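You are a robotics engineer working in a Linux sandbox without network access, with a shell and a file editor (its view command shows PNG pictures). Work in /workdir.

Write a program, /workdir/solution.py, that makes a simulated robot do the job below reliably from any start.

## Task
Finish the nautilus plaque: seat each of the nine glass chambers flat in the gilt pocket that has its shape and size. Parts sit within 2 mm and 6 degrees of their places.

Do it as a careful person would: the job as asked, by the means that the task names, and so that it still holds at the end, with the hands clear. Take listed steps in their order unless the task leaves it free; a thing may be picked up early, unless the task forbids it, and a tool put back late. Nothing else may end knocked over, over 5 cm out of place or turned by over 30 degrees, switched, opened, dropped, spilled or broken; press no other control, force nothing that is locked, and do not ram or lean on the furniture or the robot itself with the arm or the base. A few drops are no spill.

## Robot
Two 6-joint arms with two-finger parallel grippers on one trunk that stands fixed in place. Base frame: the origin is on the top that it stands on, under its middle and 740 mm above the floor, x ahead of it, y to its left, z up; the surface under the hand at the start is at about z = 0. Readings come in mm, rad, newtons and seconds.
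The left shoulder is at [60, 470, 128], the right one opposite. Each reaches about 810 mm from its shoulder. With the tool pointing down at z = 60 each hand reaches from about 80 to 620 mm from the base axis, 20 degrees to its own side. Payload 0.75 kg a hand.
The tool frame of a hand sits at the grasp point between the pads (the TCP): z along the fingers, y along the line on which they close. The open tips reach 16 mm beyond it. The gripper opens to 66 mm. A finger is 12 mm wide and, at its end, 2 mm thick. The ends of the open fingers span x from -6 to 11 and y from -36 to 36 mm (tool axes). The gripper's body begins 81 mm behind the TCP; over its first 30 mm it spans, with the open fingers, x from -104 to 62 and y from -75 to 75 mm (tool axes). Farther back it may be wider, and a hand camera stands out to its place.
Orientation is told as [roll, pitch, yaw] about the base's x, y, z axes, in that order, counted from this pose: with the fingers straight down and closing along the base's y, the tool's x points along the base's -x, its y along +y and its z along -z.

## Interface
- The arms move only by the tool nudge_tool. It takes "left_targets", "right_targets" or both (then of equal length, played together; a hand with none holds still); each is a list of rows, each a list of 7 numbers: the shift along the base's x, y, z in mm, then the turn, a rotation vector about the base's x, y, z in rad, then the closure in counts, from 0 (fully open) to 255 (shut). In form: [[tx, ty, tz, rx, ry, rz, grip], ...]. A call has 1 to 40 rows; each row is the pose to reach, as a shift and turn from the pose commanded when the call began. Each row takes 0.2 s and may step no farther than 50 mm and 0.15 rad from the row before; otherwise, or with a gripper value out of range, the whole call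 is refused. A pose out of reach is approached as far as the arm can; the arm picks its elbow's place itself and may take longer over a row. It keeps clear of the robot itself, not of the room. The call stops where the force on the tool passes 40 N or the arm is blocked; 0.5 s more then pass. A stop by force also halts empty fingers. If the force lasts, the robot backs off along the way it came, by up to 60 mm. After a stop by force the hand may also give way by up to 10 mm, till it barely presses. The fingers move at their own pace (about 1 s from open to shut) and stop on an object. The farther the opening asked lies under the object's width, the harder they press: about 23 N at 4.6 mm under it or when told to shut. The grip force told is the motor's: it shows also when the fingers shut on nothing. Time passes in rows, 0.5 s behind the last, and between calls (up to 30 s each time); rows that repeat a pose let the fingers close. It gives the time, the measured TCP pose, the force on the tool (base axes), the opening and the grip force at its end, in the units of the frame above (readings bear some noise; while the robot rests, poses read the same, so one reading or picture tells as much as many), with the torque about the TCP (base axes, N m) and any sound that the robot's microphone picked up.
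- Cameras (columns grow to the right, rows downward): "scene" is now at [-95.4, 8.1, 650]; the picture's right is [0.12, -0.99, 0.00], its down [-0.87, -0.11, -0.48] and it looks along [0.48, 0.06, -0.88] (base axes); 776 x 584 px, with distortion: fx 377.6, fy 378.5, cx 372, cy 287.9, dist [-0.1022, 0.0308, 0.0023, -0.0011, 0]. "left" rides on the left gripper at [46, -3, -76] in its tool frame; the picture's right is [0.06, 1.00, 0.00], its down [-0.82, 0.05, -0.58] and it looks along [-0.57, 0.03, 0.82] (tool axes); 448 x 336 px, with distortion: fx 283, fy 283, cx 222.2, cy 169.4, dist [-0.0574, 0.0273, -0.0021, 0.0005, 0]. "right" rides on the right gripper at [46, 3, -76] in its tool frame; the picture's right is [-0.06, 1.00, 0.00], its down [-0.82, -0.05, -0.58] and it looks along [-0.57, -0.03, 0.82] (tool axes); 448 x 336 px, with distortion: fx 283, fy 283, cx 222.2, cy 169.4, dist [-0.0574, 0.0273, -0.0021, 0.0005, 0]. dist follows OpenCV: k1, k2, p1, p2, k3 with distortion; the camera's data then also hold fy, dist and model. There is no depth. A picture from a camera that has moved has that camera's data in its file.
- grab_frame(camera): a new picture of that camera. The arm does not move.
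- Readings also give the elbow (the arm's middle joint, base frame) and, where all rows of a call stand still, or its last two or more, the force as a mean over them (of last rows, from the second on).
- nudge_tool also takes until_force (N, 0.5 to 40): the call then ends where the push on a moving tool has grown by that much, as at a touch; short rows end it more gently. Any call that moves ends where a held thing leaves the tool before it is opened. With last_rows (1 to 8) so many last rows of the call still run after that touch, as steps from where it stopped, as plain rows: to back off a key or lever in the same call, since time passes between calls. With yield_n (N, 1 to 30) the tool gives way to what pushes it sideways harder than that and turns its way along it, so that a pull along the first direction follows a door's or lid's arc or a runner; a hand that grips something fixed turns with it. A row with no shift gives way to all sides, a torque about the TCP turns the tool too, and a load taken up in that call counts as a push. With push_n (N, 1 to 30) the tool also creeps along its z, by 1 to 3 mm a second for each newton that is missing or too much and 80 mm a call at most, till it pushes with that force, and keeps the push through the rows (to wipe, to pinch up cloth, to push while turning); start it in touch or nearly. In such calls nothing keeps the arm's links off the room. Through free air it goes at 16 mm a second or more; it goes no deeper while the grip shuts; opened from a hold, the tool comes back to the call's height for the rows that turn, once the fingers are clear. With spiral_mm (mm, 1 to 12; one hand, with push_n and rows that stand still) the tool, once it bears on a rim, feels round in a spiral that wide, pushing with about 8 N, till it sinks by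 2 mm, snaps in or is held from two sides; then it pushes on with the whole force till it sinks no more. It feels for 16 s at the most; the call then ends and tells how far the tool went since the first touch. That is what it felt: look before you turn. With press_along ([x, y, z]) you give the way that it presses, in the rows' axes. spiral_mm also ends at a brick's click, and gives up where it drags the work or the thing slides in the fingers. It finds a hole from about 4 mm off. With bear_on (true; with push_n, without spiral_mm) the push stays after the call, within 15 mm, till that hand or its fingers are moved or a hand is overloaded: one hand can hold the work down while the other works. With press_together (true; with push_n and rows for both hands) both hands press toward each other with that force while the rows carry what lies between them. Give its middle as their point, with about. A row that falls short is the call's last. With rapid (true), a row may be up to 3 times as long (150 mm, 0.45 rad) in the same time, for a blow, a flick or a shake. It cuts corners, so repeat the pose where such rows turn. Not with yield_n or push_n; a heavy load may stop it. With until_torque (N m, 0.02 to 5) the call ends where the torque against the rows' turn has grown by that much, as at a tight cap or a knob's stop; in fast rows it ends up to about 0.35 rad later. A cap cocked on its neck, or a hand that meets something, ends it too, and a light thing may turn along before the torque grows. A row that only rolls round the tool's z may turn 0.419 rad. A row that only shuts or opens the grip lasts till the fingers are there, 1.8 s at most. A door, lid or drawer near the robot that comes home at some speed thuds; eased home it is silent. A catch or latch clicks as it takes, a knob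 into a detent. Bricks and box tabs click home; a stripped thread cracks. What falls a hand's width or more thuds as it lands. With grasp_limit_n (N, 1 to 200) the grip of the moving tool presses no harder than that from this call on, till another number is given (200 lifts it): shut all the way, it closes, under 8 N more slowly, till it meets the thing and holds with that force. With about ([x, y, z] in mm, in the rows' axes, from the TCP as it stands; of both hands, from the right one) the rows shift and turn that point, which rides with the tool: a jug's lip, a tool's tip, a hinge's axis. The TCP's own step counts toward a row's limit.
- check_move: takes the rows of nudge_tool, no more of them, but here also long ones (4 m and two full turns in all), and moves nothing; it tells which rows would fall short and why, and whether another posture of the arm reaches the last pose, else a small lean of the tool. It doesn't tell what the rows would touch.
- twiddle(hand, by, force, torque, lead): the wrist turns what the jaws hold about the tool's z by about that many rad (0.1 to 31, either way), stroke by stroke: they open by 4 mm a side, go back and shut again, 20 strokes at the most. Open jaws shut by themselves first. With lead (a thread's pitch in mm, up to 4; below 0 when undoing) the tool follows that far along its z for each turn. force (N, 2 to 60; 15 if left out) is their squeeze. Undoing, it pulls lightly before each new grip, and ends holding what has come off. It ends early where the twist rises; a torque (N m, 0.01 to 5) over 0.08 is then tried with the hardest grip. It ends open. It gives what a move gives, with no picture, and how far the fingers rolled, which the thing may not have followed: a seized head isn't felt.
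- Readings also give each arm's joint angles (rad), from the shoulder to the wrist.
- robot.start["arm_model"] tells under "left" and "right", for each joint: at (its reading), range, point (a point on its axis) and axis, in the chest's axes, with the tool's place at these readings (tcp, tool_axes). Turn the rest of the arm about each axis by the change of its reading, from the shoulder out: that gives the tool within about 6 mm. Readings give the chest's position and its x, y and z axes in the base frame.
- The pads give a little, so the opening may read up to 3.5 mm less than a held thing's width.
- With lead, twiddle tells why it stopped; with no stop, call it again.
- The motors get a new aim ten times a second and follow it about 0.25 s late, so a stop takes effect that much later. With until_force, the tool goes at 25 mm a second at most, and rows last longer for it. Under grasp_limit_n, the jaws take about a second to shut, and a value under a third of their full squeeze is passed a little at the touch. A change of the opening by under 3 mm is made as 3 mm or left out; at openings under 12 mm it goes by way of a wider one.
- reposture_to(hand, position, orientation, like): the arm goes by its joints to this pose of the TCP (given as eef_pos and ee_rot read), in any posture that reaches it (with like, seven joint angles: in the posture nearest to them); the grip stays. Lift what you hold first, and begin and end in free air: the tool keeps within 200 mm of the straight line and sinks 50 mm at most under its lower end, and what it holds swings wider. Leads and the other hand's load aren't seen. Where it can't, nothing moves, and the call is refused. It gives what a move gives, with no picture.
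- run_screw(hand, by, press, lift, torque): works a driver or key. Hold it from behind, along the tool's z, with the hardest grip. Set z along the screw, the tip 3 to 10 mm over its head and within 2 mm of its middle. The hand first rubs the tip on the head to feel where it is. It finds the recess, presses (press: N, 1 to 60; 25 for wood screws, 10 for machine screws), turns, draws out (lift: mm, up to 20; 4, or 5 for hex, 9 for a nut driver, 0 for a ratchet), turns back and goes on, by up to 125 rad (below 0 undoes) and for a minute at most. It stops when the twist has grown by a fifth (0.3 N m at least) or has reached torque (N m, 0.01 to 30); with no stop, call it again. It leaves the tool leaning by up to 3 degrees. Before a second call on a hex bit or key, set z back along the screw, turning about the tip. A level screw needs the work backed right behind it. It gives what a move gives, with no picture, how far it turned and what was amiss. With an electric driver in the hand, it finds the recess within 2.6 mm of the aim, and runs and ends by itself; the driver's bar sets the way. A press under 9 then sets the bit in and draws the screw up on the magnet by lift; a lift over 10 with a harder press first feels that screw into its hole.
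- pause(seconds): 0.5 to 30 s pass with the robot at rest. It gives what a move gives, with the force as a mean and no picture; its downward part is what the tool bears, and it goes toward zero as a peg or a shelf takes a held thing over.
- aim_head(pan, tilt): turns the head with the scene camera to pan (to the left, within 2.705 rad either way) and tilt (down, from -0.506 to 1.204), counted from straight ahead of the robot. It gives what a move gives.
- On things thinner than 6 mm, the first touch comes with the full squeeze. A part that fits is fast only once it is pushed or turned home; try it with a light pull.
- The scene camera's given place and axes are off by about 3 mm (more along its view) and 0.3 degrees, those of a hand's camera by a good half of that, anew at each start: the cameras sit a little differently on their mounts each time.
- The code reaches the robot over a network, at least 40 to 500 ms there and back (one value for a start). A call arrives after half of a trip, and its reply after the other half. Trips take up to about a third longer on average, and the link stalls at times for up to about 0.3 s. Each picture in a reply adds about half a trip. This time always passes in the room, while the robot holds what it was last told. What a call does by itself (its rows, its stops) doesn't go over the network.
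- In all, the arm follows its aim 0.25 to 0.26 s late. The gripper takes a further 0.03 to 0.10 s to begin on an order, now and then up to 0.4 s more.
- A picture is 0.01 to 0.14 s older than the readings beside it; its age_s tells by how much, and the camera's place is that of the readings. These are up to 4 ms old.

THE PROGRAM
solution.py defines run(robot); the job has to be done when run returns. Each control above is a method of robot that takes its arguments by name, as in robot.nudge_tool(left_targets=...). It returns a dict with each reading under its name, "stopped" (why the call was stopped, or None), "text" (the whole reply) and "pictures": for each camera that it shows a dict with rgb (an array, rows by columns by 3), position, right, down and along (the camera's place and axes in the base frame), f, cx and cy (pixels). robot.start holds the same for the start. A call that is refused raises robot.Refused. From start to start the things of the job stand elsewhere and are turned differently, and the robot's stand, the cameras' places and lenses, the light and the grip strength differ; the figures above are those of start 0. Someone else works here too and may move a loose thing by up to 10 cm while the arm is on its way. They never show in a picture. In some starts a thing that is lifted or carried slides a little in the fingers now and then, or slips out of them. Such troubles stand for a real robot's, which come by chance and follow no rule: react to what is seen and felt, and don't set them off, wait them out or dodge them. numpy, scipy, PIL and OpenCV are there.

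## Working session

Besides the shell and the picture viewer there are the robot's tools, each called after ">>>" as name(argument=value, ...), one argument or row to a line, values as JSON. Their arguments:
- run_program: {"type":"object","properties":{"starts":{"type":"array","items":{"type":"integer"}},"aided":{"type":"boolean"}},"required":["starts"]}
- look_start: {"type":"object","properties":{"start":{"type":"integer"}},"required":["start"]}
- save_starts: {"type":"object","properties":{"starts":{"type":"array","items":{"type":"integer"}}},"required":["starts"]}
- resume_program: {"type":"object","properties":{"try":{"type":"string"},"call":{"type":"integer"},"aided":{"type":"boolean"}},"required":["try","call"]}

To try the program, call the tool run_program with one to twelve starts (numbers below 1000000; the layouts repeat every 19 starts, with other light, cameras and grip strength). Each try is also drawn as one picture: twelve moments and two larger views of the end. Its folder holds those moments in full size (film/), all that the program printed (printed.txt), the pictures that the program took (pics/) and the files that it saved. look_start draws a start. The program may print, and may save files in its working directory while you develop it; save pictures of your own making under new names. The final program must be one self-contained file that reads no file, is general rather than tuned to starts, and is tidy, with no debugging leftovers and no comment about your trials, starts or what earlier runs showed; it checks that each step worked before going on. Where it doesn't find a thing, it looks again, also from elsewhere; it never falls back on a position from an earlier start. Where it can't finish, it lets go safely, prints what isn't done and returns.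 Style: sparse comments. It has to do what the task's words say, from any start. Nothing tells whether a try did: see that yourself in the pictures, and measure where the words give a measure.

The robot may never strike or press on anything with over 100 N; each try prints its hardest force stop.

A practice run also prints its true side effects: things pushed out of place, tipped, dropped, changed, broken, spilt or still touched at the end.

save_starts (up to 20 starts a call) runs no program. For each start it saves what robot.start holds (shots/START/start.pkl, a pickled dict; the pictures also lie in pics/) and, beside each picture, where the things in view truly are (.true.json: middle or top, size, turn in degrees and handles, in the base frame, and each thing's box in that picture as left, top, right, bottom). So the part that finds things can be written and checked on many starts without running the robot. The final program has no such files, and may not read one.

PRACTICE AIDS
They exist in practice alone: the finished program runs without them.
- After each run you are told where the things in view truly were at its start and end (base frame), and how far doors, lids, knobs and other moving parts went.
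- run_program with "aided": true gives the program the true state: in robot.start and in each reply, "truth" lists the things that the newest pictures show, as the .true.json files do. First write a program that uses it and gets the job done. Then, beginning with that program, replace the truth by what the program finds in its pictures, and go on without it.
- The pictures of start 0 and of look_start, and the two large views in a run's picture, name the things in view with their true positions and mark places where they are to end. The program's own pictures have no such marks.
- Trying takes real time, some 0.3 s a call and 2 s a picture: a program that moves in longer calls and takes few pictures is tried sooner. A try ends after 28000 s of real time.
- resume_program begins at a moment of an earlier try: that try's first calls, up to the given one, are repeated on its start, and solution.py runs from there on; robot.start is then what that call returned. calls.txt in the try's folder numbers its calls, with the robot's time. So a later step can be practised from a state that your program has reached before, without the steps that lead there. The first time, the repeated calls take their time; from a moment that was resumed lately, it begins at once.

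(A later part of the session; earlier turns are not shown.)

```bash
cd /workdir/dev; cat p6_job.py
```

```text
# ---------------------------------------------------------------- the job

FAMILIES = [(0, 1, 2)] * 3 + [(3, 4)] * 2 + [(5, 6)] * 2 + [(7,), (8,)]
LIGHTNESS = [-0.27, -0.14, 0.16, 0.10, 0.30, 0.29, 0.36, 0.34, 0.0]  # log(green) against the table's
CRUISE = 52.0  # height of the lowest point of hand and load on the way
BODY = np.array([(x, y, -81) for x in np.linspace(-104, 62, 6) for y in np.linspace(-75, 75, 6)], float)
WORK_CENTRE, WORK_HALF = np.array([270.0, 0.0]), np.array([220.0, 470.0])


def upright(heading, origin):
    """The tool pointing down, with its camera looking towards heading."""
    return pose(about('z', heading) @ DOWNWARD, origin)


def hand_points(width):
    corners = np.array([finger(width, side) for side in (1, -1)])
    tips, roots = corners[:, [1, 2, 3, 7]], corners[:, [0, 5, 4, 6]]
    return np.concatenate([tips + (roots - tips) * u for u in (0, 0.12, 0.25, 0.5, 1)]).reshape(-1, 3)


def within(outline, points, margin):
    normals = inward(outline)
    return (points[:, :2] @ normals.T > (outline * normals).sum(1) - margin).all(1)


class Job:
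    def __init__(self, robot):
        self.robot = robot
        self.arms = [Arm(robot, side) for side in ('left', 'right')]
        self.plaque = None
        self.spots = {}
        self.known = {}
        self.seated = set()

    # ---- getting about

    def travel(self, arm, target):
        self.make_way(arm)
        self.cross(arm, target)

    def cross(self, arm, target):
        """Up, across and down to target."""
        points = np.vstack([hand_points(arm.width), BODY, arm.load])
        start, end = (CRUISE - apply(T, points)[:, 2].min() for T in (arm.tool, target))
        if start > 4:
            arm.rise(start, 20)
        over = shifted(target, UP * max(end, 0))
        detours = [arm.off_base(T) for T in (arm.tool, over) if length((arm.off_base(T) - T)[:3, 3]) > 12]
        for stop in detours + [over]:
            arm.go(stop, 40 if arm.held is None else 30)
        if end > 0.5:
            arm.go(target, 15)

    def park(self, arm):
        target = upright(0, arm.shoulder * [1, 1, 0] + [290, 0, 190])
        if length(arm.tool[:3, 3] - target[:3, 3]) > 40:
            self.cross(arm, target)

    def make_way(self, arm):
        self.park(self.arms[1 - self.arms.index(arm)])

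    def look_at(self, arm, spot, swing=0.0, height=80.0, slant=32.0):
        """A view of spot, slant degrees off the vertical, from about swing degrees off the shoulder's side."""
        self.make_way(arm)
        outward = bearing(spot - arm.shoulder)
        ahead = (height + 76 - spot[2]) * np.tan(np.radians(slant)) - 46
        for extra in (0, 30, 60, 90, 120):
            heading = outward + swing + np.copysign(extra, swing)
            target = upright(heading, [*(spot[:2] - about('z', heading)[:2, 0] * ahead), height])
            if arm.reaches(target):
                self.travel(arm, target)
                return arm.look()
        raise Trouble('no view of the place can be reached')

    def ground(self, points, without):
        """The height under points of the plaque and of the chambers, but for those numbered in without."""
        local = apply(inverse(self.plaque), points)
        height = np.where((abs(local[:, :2]) < PLAQUE_HALF + 1).all(1), FLOOR, 0.0)
        for k, chamber in enumerate(CHAMBERS):
            height[within(cell(k), local, 0.5)] = RIM
        for k, chamber in enumerate(CHAMBERS):
            if k not in without and (k in self.seated or k in self.known):
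                corners = apply(self.plaque @ chamber.seat if k in self.seated else self.known[k], chamber.corners)
                outline = cv2.convexHull(corners[:, :2].astype(np.float32))[:, 0].astype(float)
                height = np.maximum(height, within(outline, points, 1) * corners[:, 2].max())
        return height

    def clearance(self, tool, width, k):
        """How far the fingers and the gripper's body stay above the things around chamber k."""
        fingers, body = apply(tool, hand_points(width)), apply(tool, BODY)
        under_body = self.ground(body, {k})
        for spots in self.spots.values():
            for spot in spots[:1]:
                under_body = np.maximum(under_body, 32.0 * (length(body[:, :2] - spot[:2]) < 40))
        return min((fingers[:, 2] - self.ground(fingers, {k})).min(), (body[:, 2] - np.maximum(under_body, 8)).min() - 3)

    # ---- finding things

    def overview(self, pan=None):
        if pan is not None:
            self.robot.aim_head(pan=pan, tilt=1.1)
        picture = self.robot.grab_frame(camera='scene')['pictures']['scene']
        return View(picture, picture_pose(picture))

    def survey(self, pan=None):
        """Finds the plaque and likely places of the chambers with the head's camera."""
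        for arm in self.arms:
            if arm.held is None:
                self.park(arm)
        view = self.overview(pan)
        rough = search_plaque(view, pose(origin=[*WORK_CENTRE, 0]), np.array([160, 300]), np.arange(-180, 180, 4), step=2.0)
        plaque = search_plaque(view, rough, 8, np.arange(-4, 4.1), step=1.0)
        if self.plaque is None:
            self.plaque = plaque
        table, valid, _ = view.from_above(view.log, WORK_CENTRE, WORK_HALF, 6.0, 0.0)
        level = np.median(table[valid][:, 1])
        smooth = blur(view.log, 1.0)
        for k in range(9):
            ranked = []
            for strength, spot in colour_spots([view], k, WORK_CENTRE, WORK_HALF, 18.0):
                red, green, blue = sample(smooth, view.project(spot[None]))[0]
                miss = length(np.array([red - green, blue - green, green - level]) - [*HUES[k], LIGHTNESS[k]])
                ranked.append((miss - 2 * min(strength, 0.3) + 0.6 * self.on_plaque(spot, 4), spot))
            self.spots[k] = [spot for cost, spot in sorted(ranked, key=lambda entry: entry[0]) if cost < 0.8]
        return plaque

    def on_plaque(self, spot, margin=0.0):
        return bool((abs(apply(inverse(self.plaque), spot)[:2]) < PLAQUE_HALF + margin).all())

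    def calibrate(self, arm):
        """Learns where the arm and its camera truly are from views of the plaque."""
        self.make_way(arm)
        centre, sightings = self.plaque[:3, 3], []
        outward = bearing(centre - arm.shoulder)
        for swing, height, lean in ((0, 135, 0), (-95, 105, 0), (95, 105, 0), (30, 85, -15), (-40, 150, 10), (60, 135, 0), (-60, 120, 0)):
            heading = outward + swing
            near = min(length((centre - arm.shoulder)[:2]), 535)
            origin = arm.shoulder + about('z', outward)[:, 0] * near - about('z', heading)[:, 0] * 0.4 * height
            target = upright(heading, [*origin[:2], height]) @ pose(about('y', lean))
            if not arm.reaches(target):
                continue
            self.travel(arm, target)
            view = arm.look()
            if not sightings:
                shift = fit_fingers(view, arm.tool, arm.width)
                if shift is not None:
                    arm.mount = shifted(arm.mount, -shift)
                    view.camera = arm.tool @ arm.mount
            guess = search_plaque(view, self.plaque, 40, np.arange(-12, 13, 2), np.arange(0.88, 1.13, 0.04))
            seen, count, share = fit_plaque(view, guess, (8, 6, 5, 4, 3, 2, 2), stiffness_of(30, 10))
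            if count > 100 and share > 0.65:
                sightings.append((arm.joints, inverse(view.camera) @ seen))
                if arm.calibrate(sightings, self.plaque) > 4:
                    return False
                if len(sightings) == 4:
                    return True
        return False

    def track_plaque(self, view, guess, load=(), filled=(), ranges=(6, 4, 3, 2, 2)):
        """The plaque's pose as this view shows it, or None."""
        covers = [apply(self.seat_pose(k, guess), CHAMBERS[k].corners) for k in self.seated | set(filled)]
        seen, count, share = fit_plaque(view.without(covers + ([load] if len(load) else []), 2), guess, ranges,
                                        stiffness_of((4, 4, 1), (0.3, 0.3, 2)))
        if count < 15 or share < 0.6 + 2 / count:
            return None
        self.plaque = levelled(seen, 0)
        return seen

    def refind_plaque(self, arm, filled=()):
        """Looks for the plaque from above, then with the head's camera."""
        for attempt in range(3):
            guess = self.survey(0.25 * (attempt - 1)) if attempt else self.plaque
            centre = guess[:3, 3]
            outward = bearing(centre - arm.shoulder)
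            origin = arm.shoulder + about('z', outward)[:, 0] * min(length((centre - arm.shoulder)[:2]) - 70, 520)
            self.travel(arm, upright(outward, [*origin[:2], 120]))
            view = arm.look()
            if arm.held is not None:
                view = view.without([apply(arm.tool, arm.load)], 6)
            for found in (guess, search_plaque(view, guess, 120, np.arange(-36, 37, 2))):
                if self.track_plaque(view, found, (), filled, (8, 6, 4, 3, 2, 2)) is not None:
                    return
        raise Trouble('the plaque is not to be seen')

    def among_walls(self, view, point, others=(), fingers=True):
        """The view without what the pockets' walls and other seated chambers hide of a chamber at point."""
        view = view.without([apply(self.seat_pose(k), CHAMBERS[k].corners[7:]) for k in others], fingers=fingers)
        if self.on_plaque(point, -8):
            view.lowest = RIM - 1
        return view

    def arm_for(self, k, spot):
        seat = (self.plaque @ CHAMBERS[k].seat)[:3, 3]

        def effort(arm):
            to_spot, to_seat = (length((point - arm.shoulder)[:2]) for point in (spot, seat))
            return to_spot + 1000 * (to_spot > 565) + 400 * (to_seat > 575)

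        return min(self.arms, key=effort)

    def examine(self, arm, k, spot):
        """Finds a chamber of k's colour near spot; gives its number and pose, or None."""
        spot = np.array([*spot[:2], 32.0 if self.on_plaque(spot) else 15.0])
        kinds = [j for j in range(max(FAMILIES[k][0] - 1, 0), min(FAMILIES[k][-1] + 2, 9)) if j not in self.seated]
        views = []
        for swing in (-40, 40, 110, -110):
            views.append(self.look_at(arm, spot, swing, spot[2] + 68))
            masked = [self.among_walls(view, spot, self.seated) for view in views]
            near = [point for _, point in colour_spots(masked, k, spot[:2], 60, spot[2]) if length(point - spot) < 36]
            if not near and not self.on_plaque(spot, 20):
                return None
            spot = near[0] if near else spot
            for chosen in ([], [masked], [masked, masked[-2:]], [masked, masked[-2:], views])[len(views) - 1]:
                found = identify(chosen, k, kinds, spot)
                if found and all(length(found[1][:3, 3] - self.seat_pose(j)[:3, 3]) > 10 for j in self.seated):
                    return found
        return None

    def places(self, k):
        """Where to look for chamber k: where it was seen, where the head sees it, then all over the table."""
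        if k in self.known:
            yield self.known.pop(k)[:3, 3]
        elif self.spots.get(k):
            yield from self.spots[k][:len(FAMILIES[k])]
        for pan in (0.0, 0.3 if k % 2 == 0 else -0.3):
            self.survey(pan)
            yield from self.spots[k][:len(FAMILIES[k]) + 2]
        for arm in self.arms:
            for x, y in ((130, 0.6), (250, 0.75), (400, 0.7), (400, 0.3), (250, 0.4), (250, 0.05), (130, 0.25)):
                try:
                    view = self.look_at(arm, np.array([x, y * arm.shoulder[1], 15]), 0, 170, 24)
                except Trouble:
                    continue
                for strength, spot in colour_spots([view], k, view.camera[:2, 3], 240, 18.0)[:2]:
                    if strength > 0.2:
                        yield spot

    def locate(self, k):
        tried = []
        for spot in self.places(k):
            taken = [T[:3, 3] for j, T in self.known.items()] + [(self.plaque @ CHAMBERS[j].seat)[:3, 3] for j in self.seated]
            if any(length((spot - other)[:2]) < 14 for other in taken) or sum(length((spot - other)[:2]) < 20 for other in tried) > 1:
                continue
            tried.append(spot)
            arm = self.arm_for(k, spot)
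            try:
                found = self.examine(arm, k, spot)
            except Trouble:
                continue
            if found:
                self.known[found[0]] = found[1]
                if found[0] == k:
                    return arm, found[1]
        raise Trouble('it is not to be found')

    # ---- handling

    def seat_pose(self, k, plaque=None):
        return (self.plaque if plaque is None else plaque) @ CHAMBERS[k].seat

    def grips(self, k, chamber):
        """Ways to take a chamber, as (cost, tool's pose in the chamber's frame, width gripped)."""
        shape, slope = CHAMBERS[k], tilt(chamber)
        down, standing, flipped = -chamber[2, :3], 55 < slope < 125, slope >= 125
        if standing:
            sink = unit(down * [1, 1, 0])
            bottom, top = (shape.corners @ sink).max(), (shape.corners @ sink).min()
            tip = shape.middle + sink * (max(bottom - 10, top + 9) - shape.middle @ sink)
            jaws = [(0, np.c_[np.cross(across, sink), across, sink], tip, THICK) for across in (UP, -UP)]
        else:
            slope = min(slope, 180 - slope)
            on_table = apply(chamber, shape.corners)[:, 2].min() < 3 and slope < 6
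            height = ((9.0 if on_table else 7.8) - THICK / 2) * (-UP if flipped else UP)
            jaws = []
            for cost, heading, middle, width in ((0, 0, 0, shape.width), (12, *shape.sideways)):
                for half_turn in (0, 180):
                    square = about('z', heading + half_turn) @ (np.eye(3) if flipped else DOWNWARD)
                    upright_turn = unit(np.cross(square[:, 2], down)) * np.radians(slope)
                    jaws += [(cost + share * slope / 3 - half_turn / 400, turn(upright_turn * share) @ square, middle + height, width)
                             for share in ((0, 0.3, 0.6, 1) if slope > 6 else (0,))]
        for cost, axes, tip, width in jaws:
            for pitch, extra in ((0, 0), (12, 3), (-12, 3), (32, 12), (-32, 12)):
                pitched = axes @ about('y', pitch)
                if flipped:
                    extra = 20 * (0.6 - shape.normals[0] @ pitched[:, 2])
                yield cost + extra, pose(pitched, tip) @ pose(origin=-TIP), width

    def choose_grip(self, arm, k, chamber):
        options = []
        for cost, grip, width in self.grips(k, chamber):
            if tilt(chamber) < 55 and arm.joints_for(self.seat_pose(k) @ grip) is None:
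                cost += 8
            extra, spare = min(((12 - spare) / 4 + 3 * max(0, 1 - self.clearance(chamber @ grip, width + spare, k)), spare)
                               for spare in (12, 8, 5))
            options.append((cost + extra, len(options), grip, width, spare))
        for cost, _, grip, width, spare in sorted(options):
            tool = chamber @ grip
            if cost < 55 and arm.reaches(tool @ pose(origin=-32 * UP), tool, shifted(tool, 20 * UP)):
                return grip, width, spare
        raise Trouble('it cannot be gripped where it lies')

    def recheck(self, arm, k, chamber):
        """The chamber's pose refined in a close view; raises Trouble if it is no longer there."""
        chamber, score = fit_lying(self.among_walls(arm.look(), chamber[:3, 3], fingers=False), k, chamber)
        if score < 0.5:
            raise Trouble('it is no longer where it was')
        self.known[k] = chamber
        return chamber

    def pick(self, arm, k, chamber):
        """Grips and lifts chamber k."""
        grip, width, spare = self.choose_grip(arm, k, chamber)
        self.travel(arm, chamber @ grip @ pose(origin=-32 * UP))
        chamber = self.recheck(arm, k, chamber)
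        arm.open_to(width + spare)
        above = chamber @ grip @ pose(origin=-15 * UP)
        arm.go(above, 8)
        arm.settle(above, spare / 8, 2.5)
        for attempt in range(3):
            arm.go(chamber @ grip, 5, learn=0.5 * bool(attempt))
            chamber = self.recheck(arm, k, chamber)
            miss = apply(inverse(chamber @ grip) @ arm.tool, TIP) - TIP
            if abs(miss[2]) < 1.3 + 0.6 * attempt and length(miss[:2]) < 2.5 + attempt:
                break
        else:
            raise Trouble('the fingers did not get round it')
        arm.open_to(0)
        if not width - 5 < arm.width < width + 2:
            raise Trouble('the grip has the wrong width')
        arm.hold(k, squared(inverse(arm.tool) @ chamber, grip))
        arm.rise(30, 12)
        self.in_hand(arm, arm.look(), k, 0.7 if tilt(chamber) < 4 else 3)

    def in_hand(self, arm, view, k, leeway=0.7):
        """Finds how the held chamber lies in the fingers, which may have let it slide."""
        tool = arm.tool
        found, score = fit_held(self.among_walls(view, tool[:3, 3], fingers=False), k, tool, arm.held, leeway)
        if score < 0.4:
            raise Trouble('it is not seen in the fingers')
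        arm.hold(k, inverse(tool) @ found)
        self.known[k] = found

    def fits_seat(self, arm, k):
        """Whether the chamber, as it is held, can be put right down into its pocket."""
        tool = self.seat_pose(k) @ inverse(arm.held)
        return (tool[2, 2] < -0.93 and self.clearance(tool, arm.width + 6, k) > -1.5
                and arm.reaches(shifted(tool, UP * 32), tool))

    def insert(self, arm, k):
        """Lowers the held chamber into its pocket and lets go; tells whether it got that far."""
        def goal(height):
            return shifted(self.seat_pose(k, plaque), UP * (height - FLOOR)) @ inverse(arm.held)

        def observe():
            view = arm.look()
            self.in_hand(arm, view, k)
            seen = self.track_plaque(view, plaque, apply(arm.tool, arm.load))
            return plaque if seen is None else seen

        plaque = self.plaque
        for _ in range(4):
            if not self.fits_seat(arm, k):
                return False
            self.travel(arm, goal(CRUISE))
            before, plaque = plaque, observe()
            if plaque is before:
                self.refind_plaque(arm)
                plaque = self.plaque
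                continue
            if length(difference(goal(CRUISE), arm.tool)[3:]) > 0.1 or self.clearance(goal(FLOOR), arm.width + 6, k) < -1.5:
                continue
            arm.go(goal(41), 8)
            arm.settle(goal(41), 1.0, 2.0)
            arm.go(goal(RIM + 4), 5)
            for _ in range(3):
                plaque = observe()
                miss = length((apply(arm.tool @ arm.held, -THICK / 2 * UP) - self.seat_pose(k, plaque)[:3, 3])[:2])
                if miss < 4:
                    arm.trim(goal(RIM + 4))
                if not 1.5 < miss < 4:
                    break
            if miss > 4:
                continue
            bottom = shifted(arm.tool, UP * (goal(FLOOR - 0.7)[2, 3] - arm.tool[2, 3]))
            arm.go(bottom, 3, learn=0)
            if arm.tool[2, 3] > bottom[2, 3] + 2.5:
                arm.go(shifted(bottom, -3 * UP), 3, learn=0)
            plaque = observe()
            heights = apply(inverse(plaque) @ arm.tool, arm.load[:7])[:, 2]
            if heights.mean() < FLOOR + 2.8 and heights.max() < RIM - 1.5:
                self.release(arm, 9)
                return True
        return False

    def release(self, arm, spare):
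        arm.open_to(arm.width + spare)
        arm.go(arm.tool @ pose(origin=-24 * UP), 6)

    def free_spots(self, k):
        """Bare, level places on the table, with the room around each."""
        view = self.overview(0.0)
        plan, valid, grid = view.from_above(blur(view.log, 1), WORK_CENTRE + [30, 0], WORK_HALF + 50, 4.0, 0.0)
        colours, lightness = plan[..., [0, 2]] - plan[..., 1:2], plan[..., 1]
        woody = valid & (off_hue(colours, WOOD, 0.8, 1.5) < 0.12)
        table = np.median(colours[woody], 0)
        bare = valid & (length(colours - table) < 0.13) & (abs(lightness - np.median(lightness[woody])) < 0.5)
        room = ndimage.distance_transform_edt(np.pad(bare, 1))[1:-1, 1:-1] * 4
        chosen = room[::4, ::4] > CHAMBERS[k].radius + 6
        return grid[::4, ::4][chosen], room[::4, ::4][chosen]

    def set_down(self, arm, k):
        """Puts the held chamber on a bare place, as nearly right way up as the hand can turn it."""
        shape = CHAMBERS[k]
        faces = shape.normals[[0, 5, 6, 2] if arm.held[2, 2] > 0.5 else [7]] @ arm.held[:3, :3].T
        face = faces[faces[:, 2].argmax()]
        wanted = np.degrees(np.arccos(np.clip(face[2], -1, 1)))
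        lean = min(wanted, 48 if abs(face[1]) > 0.7 or face[0] > 0 else 35)
        tilted = DOWNWARD @ turn(-unit(np.cross(UP, face)) * np.radians(lean))
        spots, room = self.free_spots(k)
        seat = self.seat_pose(k)[:3, 3]
        taker = min(self.arms, key=lambda other: length(seat - other.shoulder))
        taker = arm if length((seat - arm.shoulder)[:2]) < 560 else taker
        reach = np.array([length((spots - other.shoulder)[:, :2]) for other in (arm, taker)])
        costs = (np.maximum(reach.max(0) - 480, 0) / 2 + np.maximum(300 - reach.min(0), 0) - np.minimum(room, 70)
                 + length(spots - [250, 0, 0]) / 20)
        points = np.vstack([arm.load, hand_points(arm.width + 6)])
        for spot in spots[np.argsort(costs)[:40]]:
            for swing in (0, 45, -45, 90, -90, 135, -135):
                rotation = about('z', bearing(spot - arm.shoulder) + swing) @ tilted
                target = pose(rotation, spot - [*(rotation @ arm.load.mean(0))[:2], (points @ rotation[2]).min()])
                back = unit(target[:3, 2] * [-1, -1, 0]) * 30 * (wanted - lean > 25)
                if min(self.clearance(shifted(target, way), arm.width + 6, k) for way in (0 * UP, back)) > -0.1 \
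                        and arm.reaches(shifted(target, UP * CRUISE), target, shifted(target, back)):
                    self.travel(arm, shifted(target, UP * 12))
                    arm.settle(shifted(target, UP * 12), 3, 1.5)
                    arm.go(target, 4, learn=0)
                    self.known[k] = arm.tool @ arm.held
                    if back.any():
                        arm.open_to(arm.width + 6)
                        arm.go(shifted(arm.tool, back + 2 * UP), 5)
                    else:
                        self.release(arm, 12)
                    return
        raise Trouble('there is no room to put it down')

    def let_go(self, arm):
        """Lowers whatever the hand holds until it rests, opens, and draws back."""
        if arm.held is not None:
            lowest = apply(arm.tool, arm.load)
            drop = (lowest[:, 2] - self.ground(lowest, set(range(9)) - self.seated)).min()
            try:
                arm.line(shifted(arm.tool, -UP * drop), 5, 0, until_force=20)
            except Trouble:
                pass
        if arm.grip == 255:
            arm.open_to(arm.width + 10)
        if arm.tool[2, 3] < 64:
            arm.rise(70 - arm.tool[2, 3], 10)
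        if arm.grip:
            arm.open_to(OPEN)

    def is_seated(self, k, chamber):
        top = CHAMBERS[k].corners[7:]
        miss = apply(chamber, top) - apply(self.seat_pose(k), top)
        return length(miss.mean(0)[:2]) < 2 and length(miss[:, :2]).max() < 3 and abs(miss[:, 2]).max() < 3 and miss[:, 2].max() < 2.4

    def inspect(self, arm, kinds):
        """Looks at pockets from several sides and notes which of them hold their chambers seated."""
        self.seated -= set(kinds)
        views = []
        for swing in (-45, 45, -100, 100):
            spot = np.mean([self.seat_pose(k)[:3, 3] for k in kinds], 0)
            view = self.look_at(arm, spot, swing, 95)
            seen = self.track_plaque(view, self.plaque, filled=kinds)
            if seen is None:
                self.refind_plaque(arm, kinds)
                continue
            views.append((view, inverse(seen) @ view.camera))
            for view, camera in views:
                view.camera = self.plaque @ camera
            for k in set(kinds) - self.seated if len(views) > 1 else ():
                others = (self.seated | set(kinds)) - {k}
                chamber, score = fit_seated([self.among_walls(view, spot, others) for view, _ in views], k, self.seat_pose(k))
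                self.known[k] = chamber
                if score > 0.55 and self.is_seated(k, chamber):
                    self.seated.add(k)
                    del self.known[k]
            if self.seated >= set(kinds):
                return

    def seat(self, k):
        for _ in range(8):
            arm, chamber = self.locate(k)
            try:
                self.pick(arm, k, chamber)
                if self.insert(arm, k):
                    self.let_go(arm)
                    self.inspect(arm, [k])
            except Trouble as trouble:
                print(f'chamber {k + 1}: {trouble}')
            try:
                if arm.held is not None:
                    self.set_down(arm, k)
            finally:
                self.let_go(arm)
            if k in self.seated:
                return

    def prepare(self):
        for arm in self.arms:
            arm.open_to(OPEN)
        for pan in (None, 0.0, 0.3, -0.3):
            self.plaque = None
            self.survey(pan)
            if all(self.calibrate(arm) for arm in self.arms):
                return
        raise Trouble('the plaque is not to be seen')

    def work(self):
        self.prepare()
        for _ in range(3):
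            for k in sorted(set(range(9)) - self.seated):
                try:
                    self.seat(k)
                except (Trouble, self.robot.Refused) as trouble:
                    print(f'chamber {k + 1}: {trouble}')
            for k in (1, 4, 7):
                kinds, middle = self.seated & {k - 1, k, k + 1}, self.seat_pose(k)[:3, 3]
                if kinds:
                    self.inspect(min(self.arms, key=lambda arm: length(middle - arm.shoulder)), kinds)
            if len(self.seated) == 9:
                return


def run(robot):
    job = Job(robot)
    try:
        job.work()
    except (Trouble, robot.Refused) as trouble:
        print(f'stopped: {trouble}')
    for arm in job.arms:
        try:
            job.let_go(arm)
            job.park(arm)
        except (Trouble, robot.Refused) as trouble:
            print(f'the {arm.side} arm is not parked: {trouble}')
    missing = [k + 1 for k in range(9) if k not in job.seated]
    print(f'not seated, counted from the smallest: {missing}' if missing else 'all nine chambers are seated')
```

```bash
cd /workdir/dev; cat p1_geometry.py p2_view.py p3_plaque.py
```

```text
"""Seats the nine glass chambers of the nautilus plaque. Lengths are in mm, poses are 4x4 matrices."""
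import copy

import cv2
import numpy as np
from scipy import ndimage
from scipy.optimize import least_squares
from scipy.spatial.transform import Rotation

UP = np.array([0.0, 0.0, 1.0])
DOWNWARD = np.diag([-1.0, 1.0, -1.0])

PLAQUE_HALF = np.array([90.0, 105.0])
FLOOR, RIM = 20.0, 26.0
THICK, BEVEL = 16.0, np.array([1.0, 1.3])
TIP = np.array([4.0, 0.0, 15.7])


# ---------------------------------------------------------------- geometry

def pose(rotation=np.eye(3), origin=(0, 0, 0)):
    rotation, origin = np.asarray(rotation, float), np.asarray(origin, float)
    T = np.zeros(np.broadcast_shapes(rotation.shape[:-2], origin.shape[:-1]) + (4, 4))
    T[..., :3, :3], T[..., :3, 3], T[..., 3, 3] = rotation, origin, 1
    return T


def turn(vector):
    return Rotation.from_rotvec(vector).as_matrix()


def about(axis, degrees):
    return Rotation.from_euler(axis, degrees, degrees=True).as_matrix()


def inverse(T):
    return np.linalg.inv(T)


def apply(T, points):
    return np.asarray(points) @ np.swapaxes(T[..., :3, :3], -1, -2) + (T[:3, 3] if T.ndim == 2 else T[:, None, :3, 3])


def moved(T, change):
    return pose(turn(change[..., 3:]) @ T[..., :3, :3], T[..., :3, 3] + change[..., :3])


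def difference(T, U):
    """The shift and the turn that take U to T."""
    rotation = Rotation.from_matrix(T[..., :3, :3] @ np.swapaxes(U[..., :3, :3], -1, -2))
    return np.concatenate([T[..., :3, 3] - U[..., :3, 3], rotation.as_rotvec()], -1)


def shifted(T, shift):
    return pose(origin=shift) @ T


def length(vector):
    return np.linalg.norm(vector, axis=-1)


def unit(vector):
    return vector / (length(vector)[..., None] + 1e-12)


def tilt(T):
    return np.degrees(np.arccos(np.clip(T[..., 2, 2], -1, 1)))


def bearing(vector):
    return np.degrees(np.arctan2(vector[1], vector[0]))


def levelled(T, height):
    axis = np.cross(T[:3, 2], UP)
    return pose(turn(unit(axis) * np.radians(tilt(T))) @ T[:3, :3], [T[0, 3], T[1, 3], height])


def spiral(radius, start, steps, growth=1.0794):
    steps = np.asarray(steps, float)
    angle = np.radians(start + 37 * steps)
    return (14.33, 0.53) + (radius * growth ** steps)[:, None] * np.stack([np.cos(angle), np.sin(angle)], 1)


def cell(k):
    """Corners of cell k in the plaque's frame, anticlockwise: side, four outer facets, side, inner chord."""
    inner = spiral(23.68, -109.94, [k, k + 1])
    return np.vstack([inner[0], spiral(51.36, -103.01, k + np.linspace(0, 1, 5)), inner[1]])


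def inward(outline):
    along = unit(np.roll(outline, -1, 0) - outline)
    return np.stack([-along[:, 1], along[:, 0]], 1)


def inset(outline, distance):
    after = inward(outline)
    before = np.roll(after, 1, 0)
    return outline + distance * (before + after) / (1 + (before * after).sum(1))[:, None]


def prism(outline, low, high):
    return np.vstack([np.c_[outline, np.full(len(outline), z)] for z in (low, high)])


class Chamber:
    """A chamber's shape. Its frame lies midway on the line of grip: y from the chord to the arc, z up."""

    def __init__(self, k):
        outline = inset(cell(k), 2.58)
        outward = inward(outline)[-1]
        chord = (outline[0] + outline[-1]) / 2
        self.width = ((outline - chord) @ outward).max()
        self.seat = pose(about('z', bearing(outward) - 90), [*(chord + outward * self.width / 2), FLOOR + THICK / 2])
        self.outline = (outline - self.seat[:2, 3]) @ self.seat[:2, :2]
        self.corners = prism(self.outline, -THICK / 2, THICK / 2)
        self.normals = np.vstack([np.c_[-inward(self.outline), np.zeros(7)], -UP, UP])
        self.depths = (self.corners @ self.normals.T).max(0)
        moments = cv2.moments(self.outline.astype(np.float32))
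        self.middle = np.array([moments['m10'], moments['m01'], 0]) / moments['m00']
        self.radius = length(self.corners - self.middle).max()
        # The grip by the two slanting sides: its heading, its middle and its width.
        across = unit(self.normals[5] - self.normals[0])
        along = np.cross(across, UP)
        ends = self.corners[[0, 1, 6, 5]] @ along
        station = (ends[[0, 2]].max() + ends[[1, 3]].min()) / 2
        sides = (self.depths[[0, 5]] - (station + 5) * self.normals[[0, 5]] @ along) / (self.normals[[0, 5]] @ across)
        self.sideways = bearing(across) - 90, station * along + sides.mean() * across, np.ptp(sides)


CHAMBERS = [Chamber(k) for k in range(9)]


def finger(width, side):
    """Corners of a finger in the tool's frame; the first five run along its outline as the hand's camera sees it."""
    points = np.array([[-8, 0, -25], [-1.2, 0, 15.7], [9.1, 0, 15.7], [9.1, 0.6, 15.7], [17.1, 19, -25],
                       [17.1, 0, -25], [-8, 19, -25], [-1.2, 0.6, 15.7]])
    return (points + [0, width / 2, 0]) * [1, side, 1]


# ---------------------------------------------------------------- pictures

def picture_pose(picture):
    axes = np.array([picture['right'], picture['down'], picture['along']], float).T
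    return pose(Rotation.from_matrix(axes).as_matrix(), picture['position'])


def sample(image, pixels):
    flat = np.ascontiguousarray(pixels, np.float32).reshape(-1, 2)
    rows = np.pad(flat, ((0, -len(flat) % 512), (0, 0))).reshape(-1, 512, 2)
    values = cv2.remap(image, rows, None, cv2.INTER_LINEAR, borderMode=cv2.BORDER_REPLICATE)
    return values.reshape((-1,) + image.shape[2:])[:len(flat)].reshape(pixels.shape[:-1] + image.shape[2:])


def blur(image, sigma):
    return cv2.GaussianBlur(image, (0, 0), sigma)


def disc(radius):
    return cv2.getStructuringElement(cv2.MORPH_ELLIPSE, (2 * radius + 1,) * 2)


class View:
    """A picture, the pose of its camera, and a mask of the pixels that show what is looked for."""

    def __init__(self, picture, camera):
        self.camera = camera
        self.rgb = np.asarray(picture['rgb'], np.float32)
        self.focal = np.array([picture['f'], picture.get('fy', picture['f'])], float)
        self.centre = np.array([picture['cx'], picture['cy']], float)
        self.distortion = np.array(picture.get('dist', np.zeros(5)), float)
        self.smooth = blur(self.rgb, 0.6)
        self.log = np.log(self.smooth + 12)
        self.frame = np.pad(np.ones(np.subtract(self.rgb.shape[:2], 4), np.float32), 2)
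        self.clear = self.frame.copy()
        self.lowest = -np.inf

    def project(self, points):
        local = (points - self.camera[:3, 3]) @ self.camera[:3, :3]
        depth = np.maximum(local[..., 2], 1)
        x, y = np.clip(local[..., 0] / depth, -1.6, 1.6), np.clip(local[..., 1] / depth, -1.6, 1.6)
        k1, k2, p1, p2, k3 = self.distortion
        r2 = x * x + y * y
        gain = 1 + r2 * (k1 + r2 * (k2 + r2 * k3))
        return np.stack([x * gain + 2 * p1 * x * y + p2 * (r2 + 2 * x * x),
                         y * gain + p1 * (r2 + 2 * y * y) + 2 * p2 * x * y], -1) * self.focal + self.centre

    def without(self, bodies=(), margin=0, fingers=True):
        """A copy with the pixels of convex bodies masked as well."""
        view = copy.copy(self)
        mask = np.zeros(self.clear.shape, np.uint8)
        for points in bodies:
            cv2.fillConvexPoly(mask, cv2.convexHull(np.round(self.project(points) * 8).astype(np.int32)), 1, shift=3)
        view.clear = (self.clear if fingers else self.frame) * (1 - cv2.dilate(mask, disc(margin)))
        return view

    def from_above(self, image, centre, half, step, height):
        """The picture laid onto a level plane (rows along x, columns along y), and where it is valid."""
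        xs, ys = (c + np.arange(-h, h + 1e-6, step) for c, h in zip(centre, np.broadcast_to(half, 2)))
        grid = np.stack(np.meshgrid(xs, ys, [height], indexing='ij'), -1)[:, :, 0]
        pixels = self.project(grid)
        ahead = (grid - self.camera[:3, 3]) @ self.camera[:3, 2] > 10
        return sample(image, pixels), (sample(self.clear, pixels) > 0.99) & ahead, grid

    def across(self, points, tangents, outward):
        """Pixels of points on edges, and the edges' normals in the picture, signed like outward."""
        pixels = self.project(points)
        along = self.project(points + tangents) - pixels
        normals = unit(np.stack([-along[..., 1], along[..., 0]], -1))
        sign = np.sign(((self.project(points + outward) - pixels) * normals).sum(-1))
        return pixels, normals * sign[..., None], length(along)

    def slopes(self, points, normals, pivot):
        """How far edge points go along their normals, in pixels, as the body shifts and turns about pivot."""
        local = (points - self.camera[:3, 3]) @ self.camera[:3, :3]
        depth = np.maximum(local[..., 2:], 1)
        flat = normals * self.focal / depth
        slope = np.concatenate([flat, -(flat * local[..., :2]).sum(-1, keepdims=True) / depth], -1)
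        slope = slope @ self.camera[:3, :3].T
        return np.concatenate([slope, np.cross(points - pivot, slope)], -1)


def peak(response, steps, merit=None):
    """Place and merit of the best inner maximum along the last axis; its height is its merit unless one is given."""
    inner = response[..., 1:-1]
    inner = np.where((inner >= response[..., :-2]) & (inner >= response[..., 2:]), inner if merit is None else merit[..., 1:-1], 0)
    best = (inner * (1 - 0.4 * (steps[1:-1] / steps[-1]) ** 2)).argmax(-1)[..., None]
    a, b, c = (np.take_along_axis(response, best + i, -1)[..., 0] for i in range(3))
    fraction = np.clip((a - c) / (2 * np.minimum(a - 2 * b + c, -1e-9)), -0.5, 0.5)
    return steps[best[..., 0] + 1] + fraction * (steps[1] - steps[0]), np.take_along_axis(inner, best, -1)[..., 0]


def robust_step(slopes, offsets, weights, scale, stiffness, pull):
    """The change of pose that best meets the measured edge offsets and a prior, ignoring outliers."""
    change = np.zeros(slopes.shape[:-2] + (6,))
    for width in (3 * scale, 1.5 * scale, scale, scale):
        miss = offsets - (slopes @ change[..., None])[..., 0]
        weighted = np.swapaxes(slopes * (weights / (1 + (miss / width) ** 2) / scale ** 2)[..., None], -1, -2)
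        change = np.linalg.solve(weighted @ slopes + stiffness,
                                 weighted @ offsets[..., None] + stiffness @ pull[..., None])[..., 0]
    return change


def stiffness_of(shift, degrees, axes=np.eye(3)):
    spread = np.r_[np.broadcast_to(shift, 3), np.radians(np.broadcast_to(degrees, 3))]
    frame = np.kron(np.eye(2), axes)
    return frame @ np.diag(spread ** -2.0) @ frame.T


def fit_fingers(view, tool, width):
    """The shift, in the tool's axes, of the fingers as the picture shows them; None if they aren't seen well."""
    rows = []
    for side in (1, -1):
        corners = finger(width, side)
        for a, b, fractions, outward in ((1, 2, np.linspace(0.2, 0.8, 6), (0, -side, 0)),
                                         (1, 0, np.linspace(0.06, 0.6, 10), (0, -side, 0)),
                                         (3, 4, np.linspace(0.06, 0.5, 10), (1, 0, 0))):
            rows += [(corners[a] + (corners[b] - corners[a]) * u, unit(corners[b] - corners[a]), outward) for u in fractions]
    points, tangents, outward = (np.array(column, float) for column in zip(*rows))
    image = blur(view.rgb.max(2), 0.6)
    seen = tool
    for reach in (14, 8, 4, 2, 2):
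        placed = apply(seen, points)
        pixels, across, _ = view.across(placed, tangents @ tool[:3, :3].T, outward @ tool[:3, :3].T)
        steps = np.arange(-reach - 1, reach + 1.01, 0.5)
        values = sample(image, pixels[:, None] + across[:, None] * steps[:, None])
        offsets, strength = peak((values[:, 2:] - values[:, :-2]) * (values[:, :-2] < 150), steps[1:-1])
        seen = moved(seen, robust_step(view.slopes(placed, across, seen[:3, 3]), offsets, 1.0 * (strength > 8),
                                       0.2 + reach / 6, stiffness_of(3, 1e-3), difference(tool, seen)))
    if np.mean((strength > 8) & (abs(offsets) < 1)) < 0.7:
        return None
    return (seen[:3, 3] - tool[:3, 3]) @ tool[:3, :3]


# ---------------------------------------------------------------- the plaque

def plaque_edges():
    """Points on the plaque's edges. Each has a profile of three points, of which one bounds it in a picture."""
    inner_face = np.array([(1.82, FLOOR + 0.5), (1.82, 24.7), (1.0, RIM)])
    outer_face = np.array([(0, FLOOR), (0, RIM), (0, RIM)])
    slab = np.array([(-1, FLOOR), (-0.3, FLOOR - 0.3), (0, FLOOR - 1)])
    wire = np.array([(1.15, FLOOR), (1.0, FLOOR + 0.5), (0.75, FLOOR + 0.85)])
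    rows = []

    def add(a, b, fractions, normal, profile, kind):
        for u in fractions:
            rows.append((np.c_[a + (b - a) * u + profile[:, :1] * normal, profile[:, 1]], [*normal, 0], kind))

    for k in range(9):
        outline = cell(k)
        for e, normal in enumerate(inward(outline)):
            a, b = outline[e], outline[(e + 1) % 7]
            fractions = np.linspace(0.22, 0.8, 8) if e in (0, 5) else np.linspace(0.3, 0.7, 4 if e == 6 else 3)
            add(a, b, fractions, normal, inner_face, k)
            if e not in (0, 5) or (k, e) in ((0, 0), (8, 5)):
                add(a, b, fractions, -normal, outer_face, 9)
    curl = spiral(22.56, -109.94, np.linspace(-13.4, -0.5, 27), 1.1344)
    for a, b, normal in zip(curl, curl[1:], inward(curl)):
        for side in (1, -1):
            add(a, b, [0.5], side * normal, wire, 9)
    outline = PLAQUE_HALF * [(1, 1), (-1, 1), (-1, -1), (1, -1)]
    for e, normal in enumerate(inward(outline)):
        add(outline[e], outline[(e + 1) % 4], np.linspace(0.05, 0.95, 16), -normal, slab, 10)
    return [np.array(column) for column in zip(*rows)]


PLAQUE_EDGES = plaque_edges()


def gilt(view):
    return np.ascontiguousarray(view.log @ np.float32([0.5, 0.5, -1]))


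def search_plaque(view, guess, reach, turns, scales=(1.0,), step=1.0):
    """Matches the pattern of the gilt walls; gives the best pose near the guess."""
    centre = guess[:3, 3]
    walls, valid, _ = view.from_above(gilt(view), centre[:2], 110 + np.asarray(reach), step, 24.0)
    walls = cv2.morphologyEx(walls, cv2.MORPH_TOPHAT, disc(int(round(4.5 / step))))
    walls = blur(np.minimum(walls, 0.5) * cv2.erode(valid.astype(np.uint8), disc(2)), 0.8)
    walls -= blur(walls, 6 / step)
    size = int(round(220 / step)) + 1
    best = None
    for angle in bearing(guess[:3, 0]) + np.asarray(turns, float):
        for scale in scales:
            pattern = np.zeros((size, size), np.float32)
            for k in range(9):
                line = (scale * cell(k) @ about('z', angle)[:2, :2].T + 110)[:, ::-1] / step
                cv2.polylines(pattern, [np.round(line * 16).astype(np.int32)], True, 1, 1, cv2.LINE_8, 4)
            match = cv2.matchTemplate(walls, pattern, cv2.TM_CCORR) / np.sqrt(pattern.sum())
            if best is None or match.max() > best[0]:
                best = match.max(), angle, scale, np.unravel_index(match.argmax(), match.shape)
    _, angle, scale, index = best
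    seen = np.array([*(centre[:2] + np.array(index) * step - reach), 24.0])
    eye = view.camera[:3, 3]
    return pose(about('z', angle), eye + (seen - eye) / scale - 24 * UP)


def fit_plaque(view, plaque, ranges, stiffness):
    """Refines the plaque's pose on its edges; gives it, and the number and the share of edges that agree."""
    profiles, normals, kinds = PLAQUE_EDGES
    image = blur(view.rgb @ np.float32([0.5, 0.5, -1.1]), 0.6)
    prior = plaque
    for reach in ranges:
        outward = normals @ plaque[:3, :3].T
        points = apply(plaque, profiles)
        _, across, _ = view.across(points[:, 0], np.cross(outward, UP), outward)
        bound = (view.project(points) * across[:, None]).sum(2).argmax(1)
        points = points[np.arange(len(points)), bound]
        steps = np.arange(-reach - 1, reach + 1.01, 0.5)
        lines = view.project(points)[:, None] + across[:, None] * steps[:, None]
        values = sample(image, lines)
        clear = sample(view.clear, lines) > 0.9
        clear = clear[:, :-2] & clear[:, 2:]
        offsets, strength = peak((values[:, :-2] - values[:, 2:]) * np.where(kinds == 10, -1, 1)[:, None] * clear, steps[1:-1])
        facing = ((view.camera[:3, 3] - points) * outward).sum(1)
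        shown = clear[:, abs(steps[1:-1]) <= reach / 2].all(1) & ((kinds < 10) | (facing < -5))
        weights = shown * np.clip(strength / 5 - 0.5, 0, 1)
        plaque = moved(plaque, robust_step(view.slopes(points, across, plaque[:3, 3]), offsets, weights,
                                           0.2 + reach / 6, stiffness, difference(prior, plaque)))
    agreeing = int(((weights > 0.3) & (abs(offsets) < 0.9)).sum())
    return plaque, agreeing, agreeing / max(shown.sum(), 1)
```

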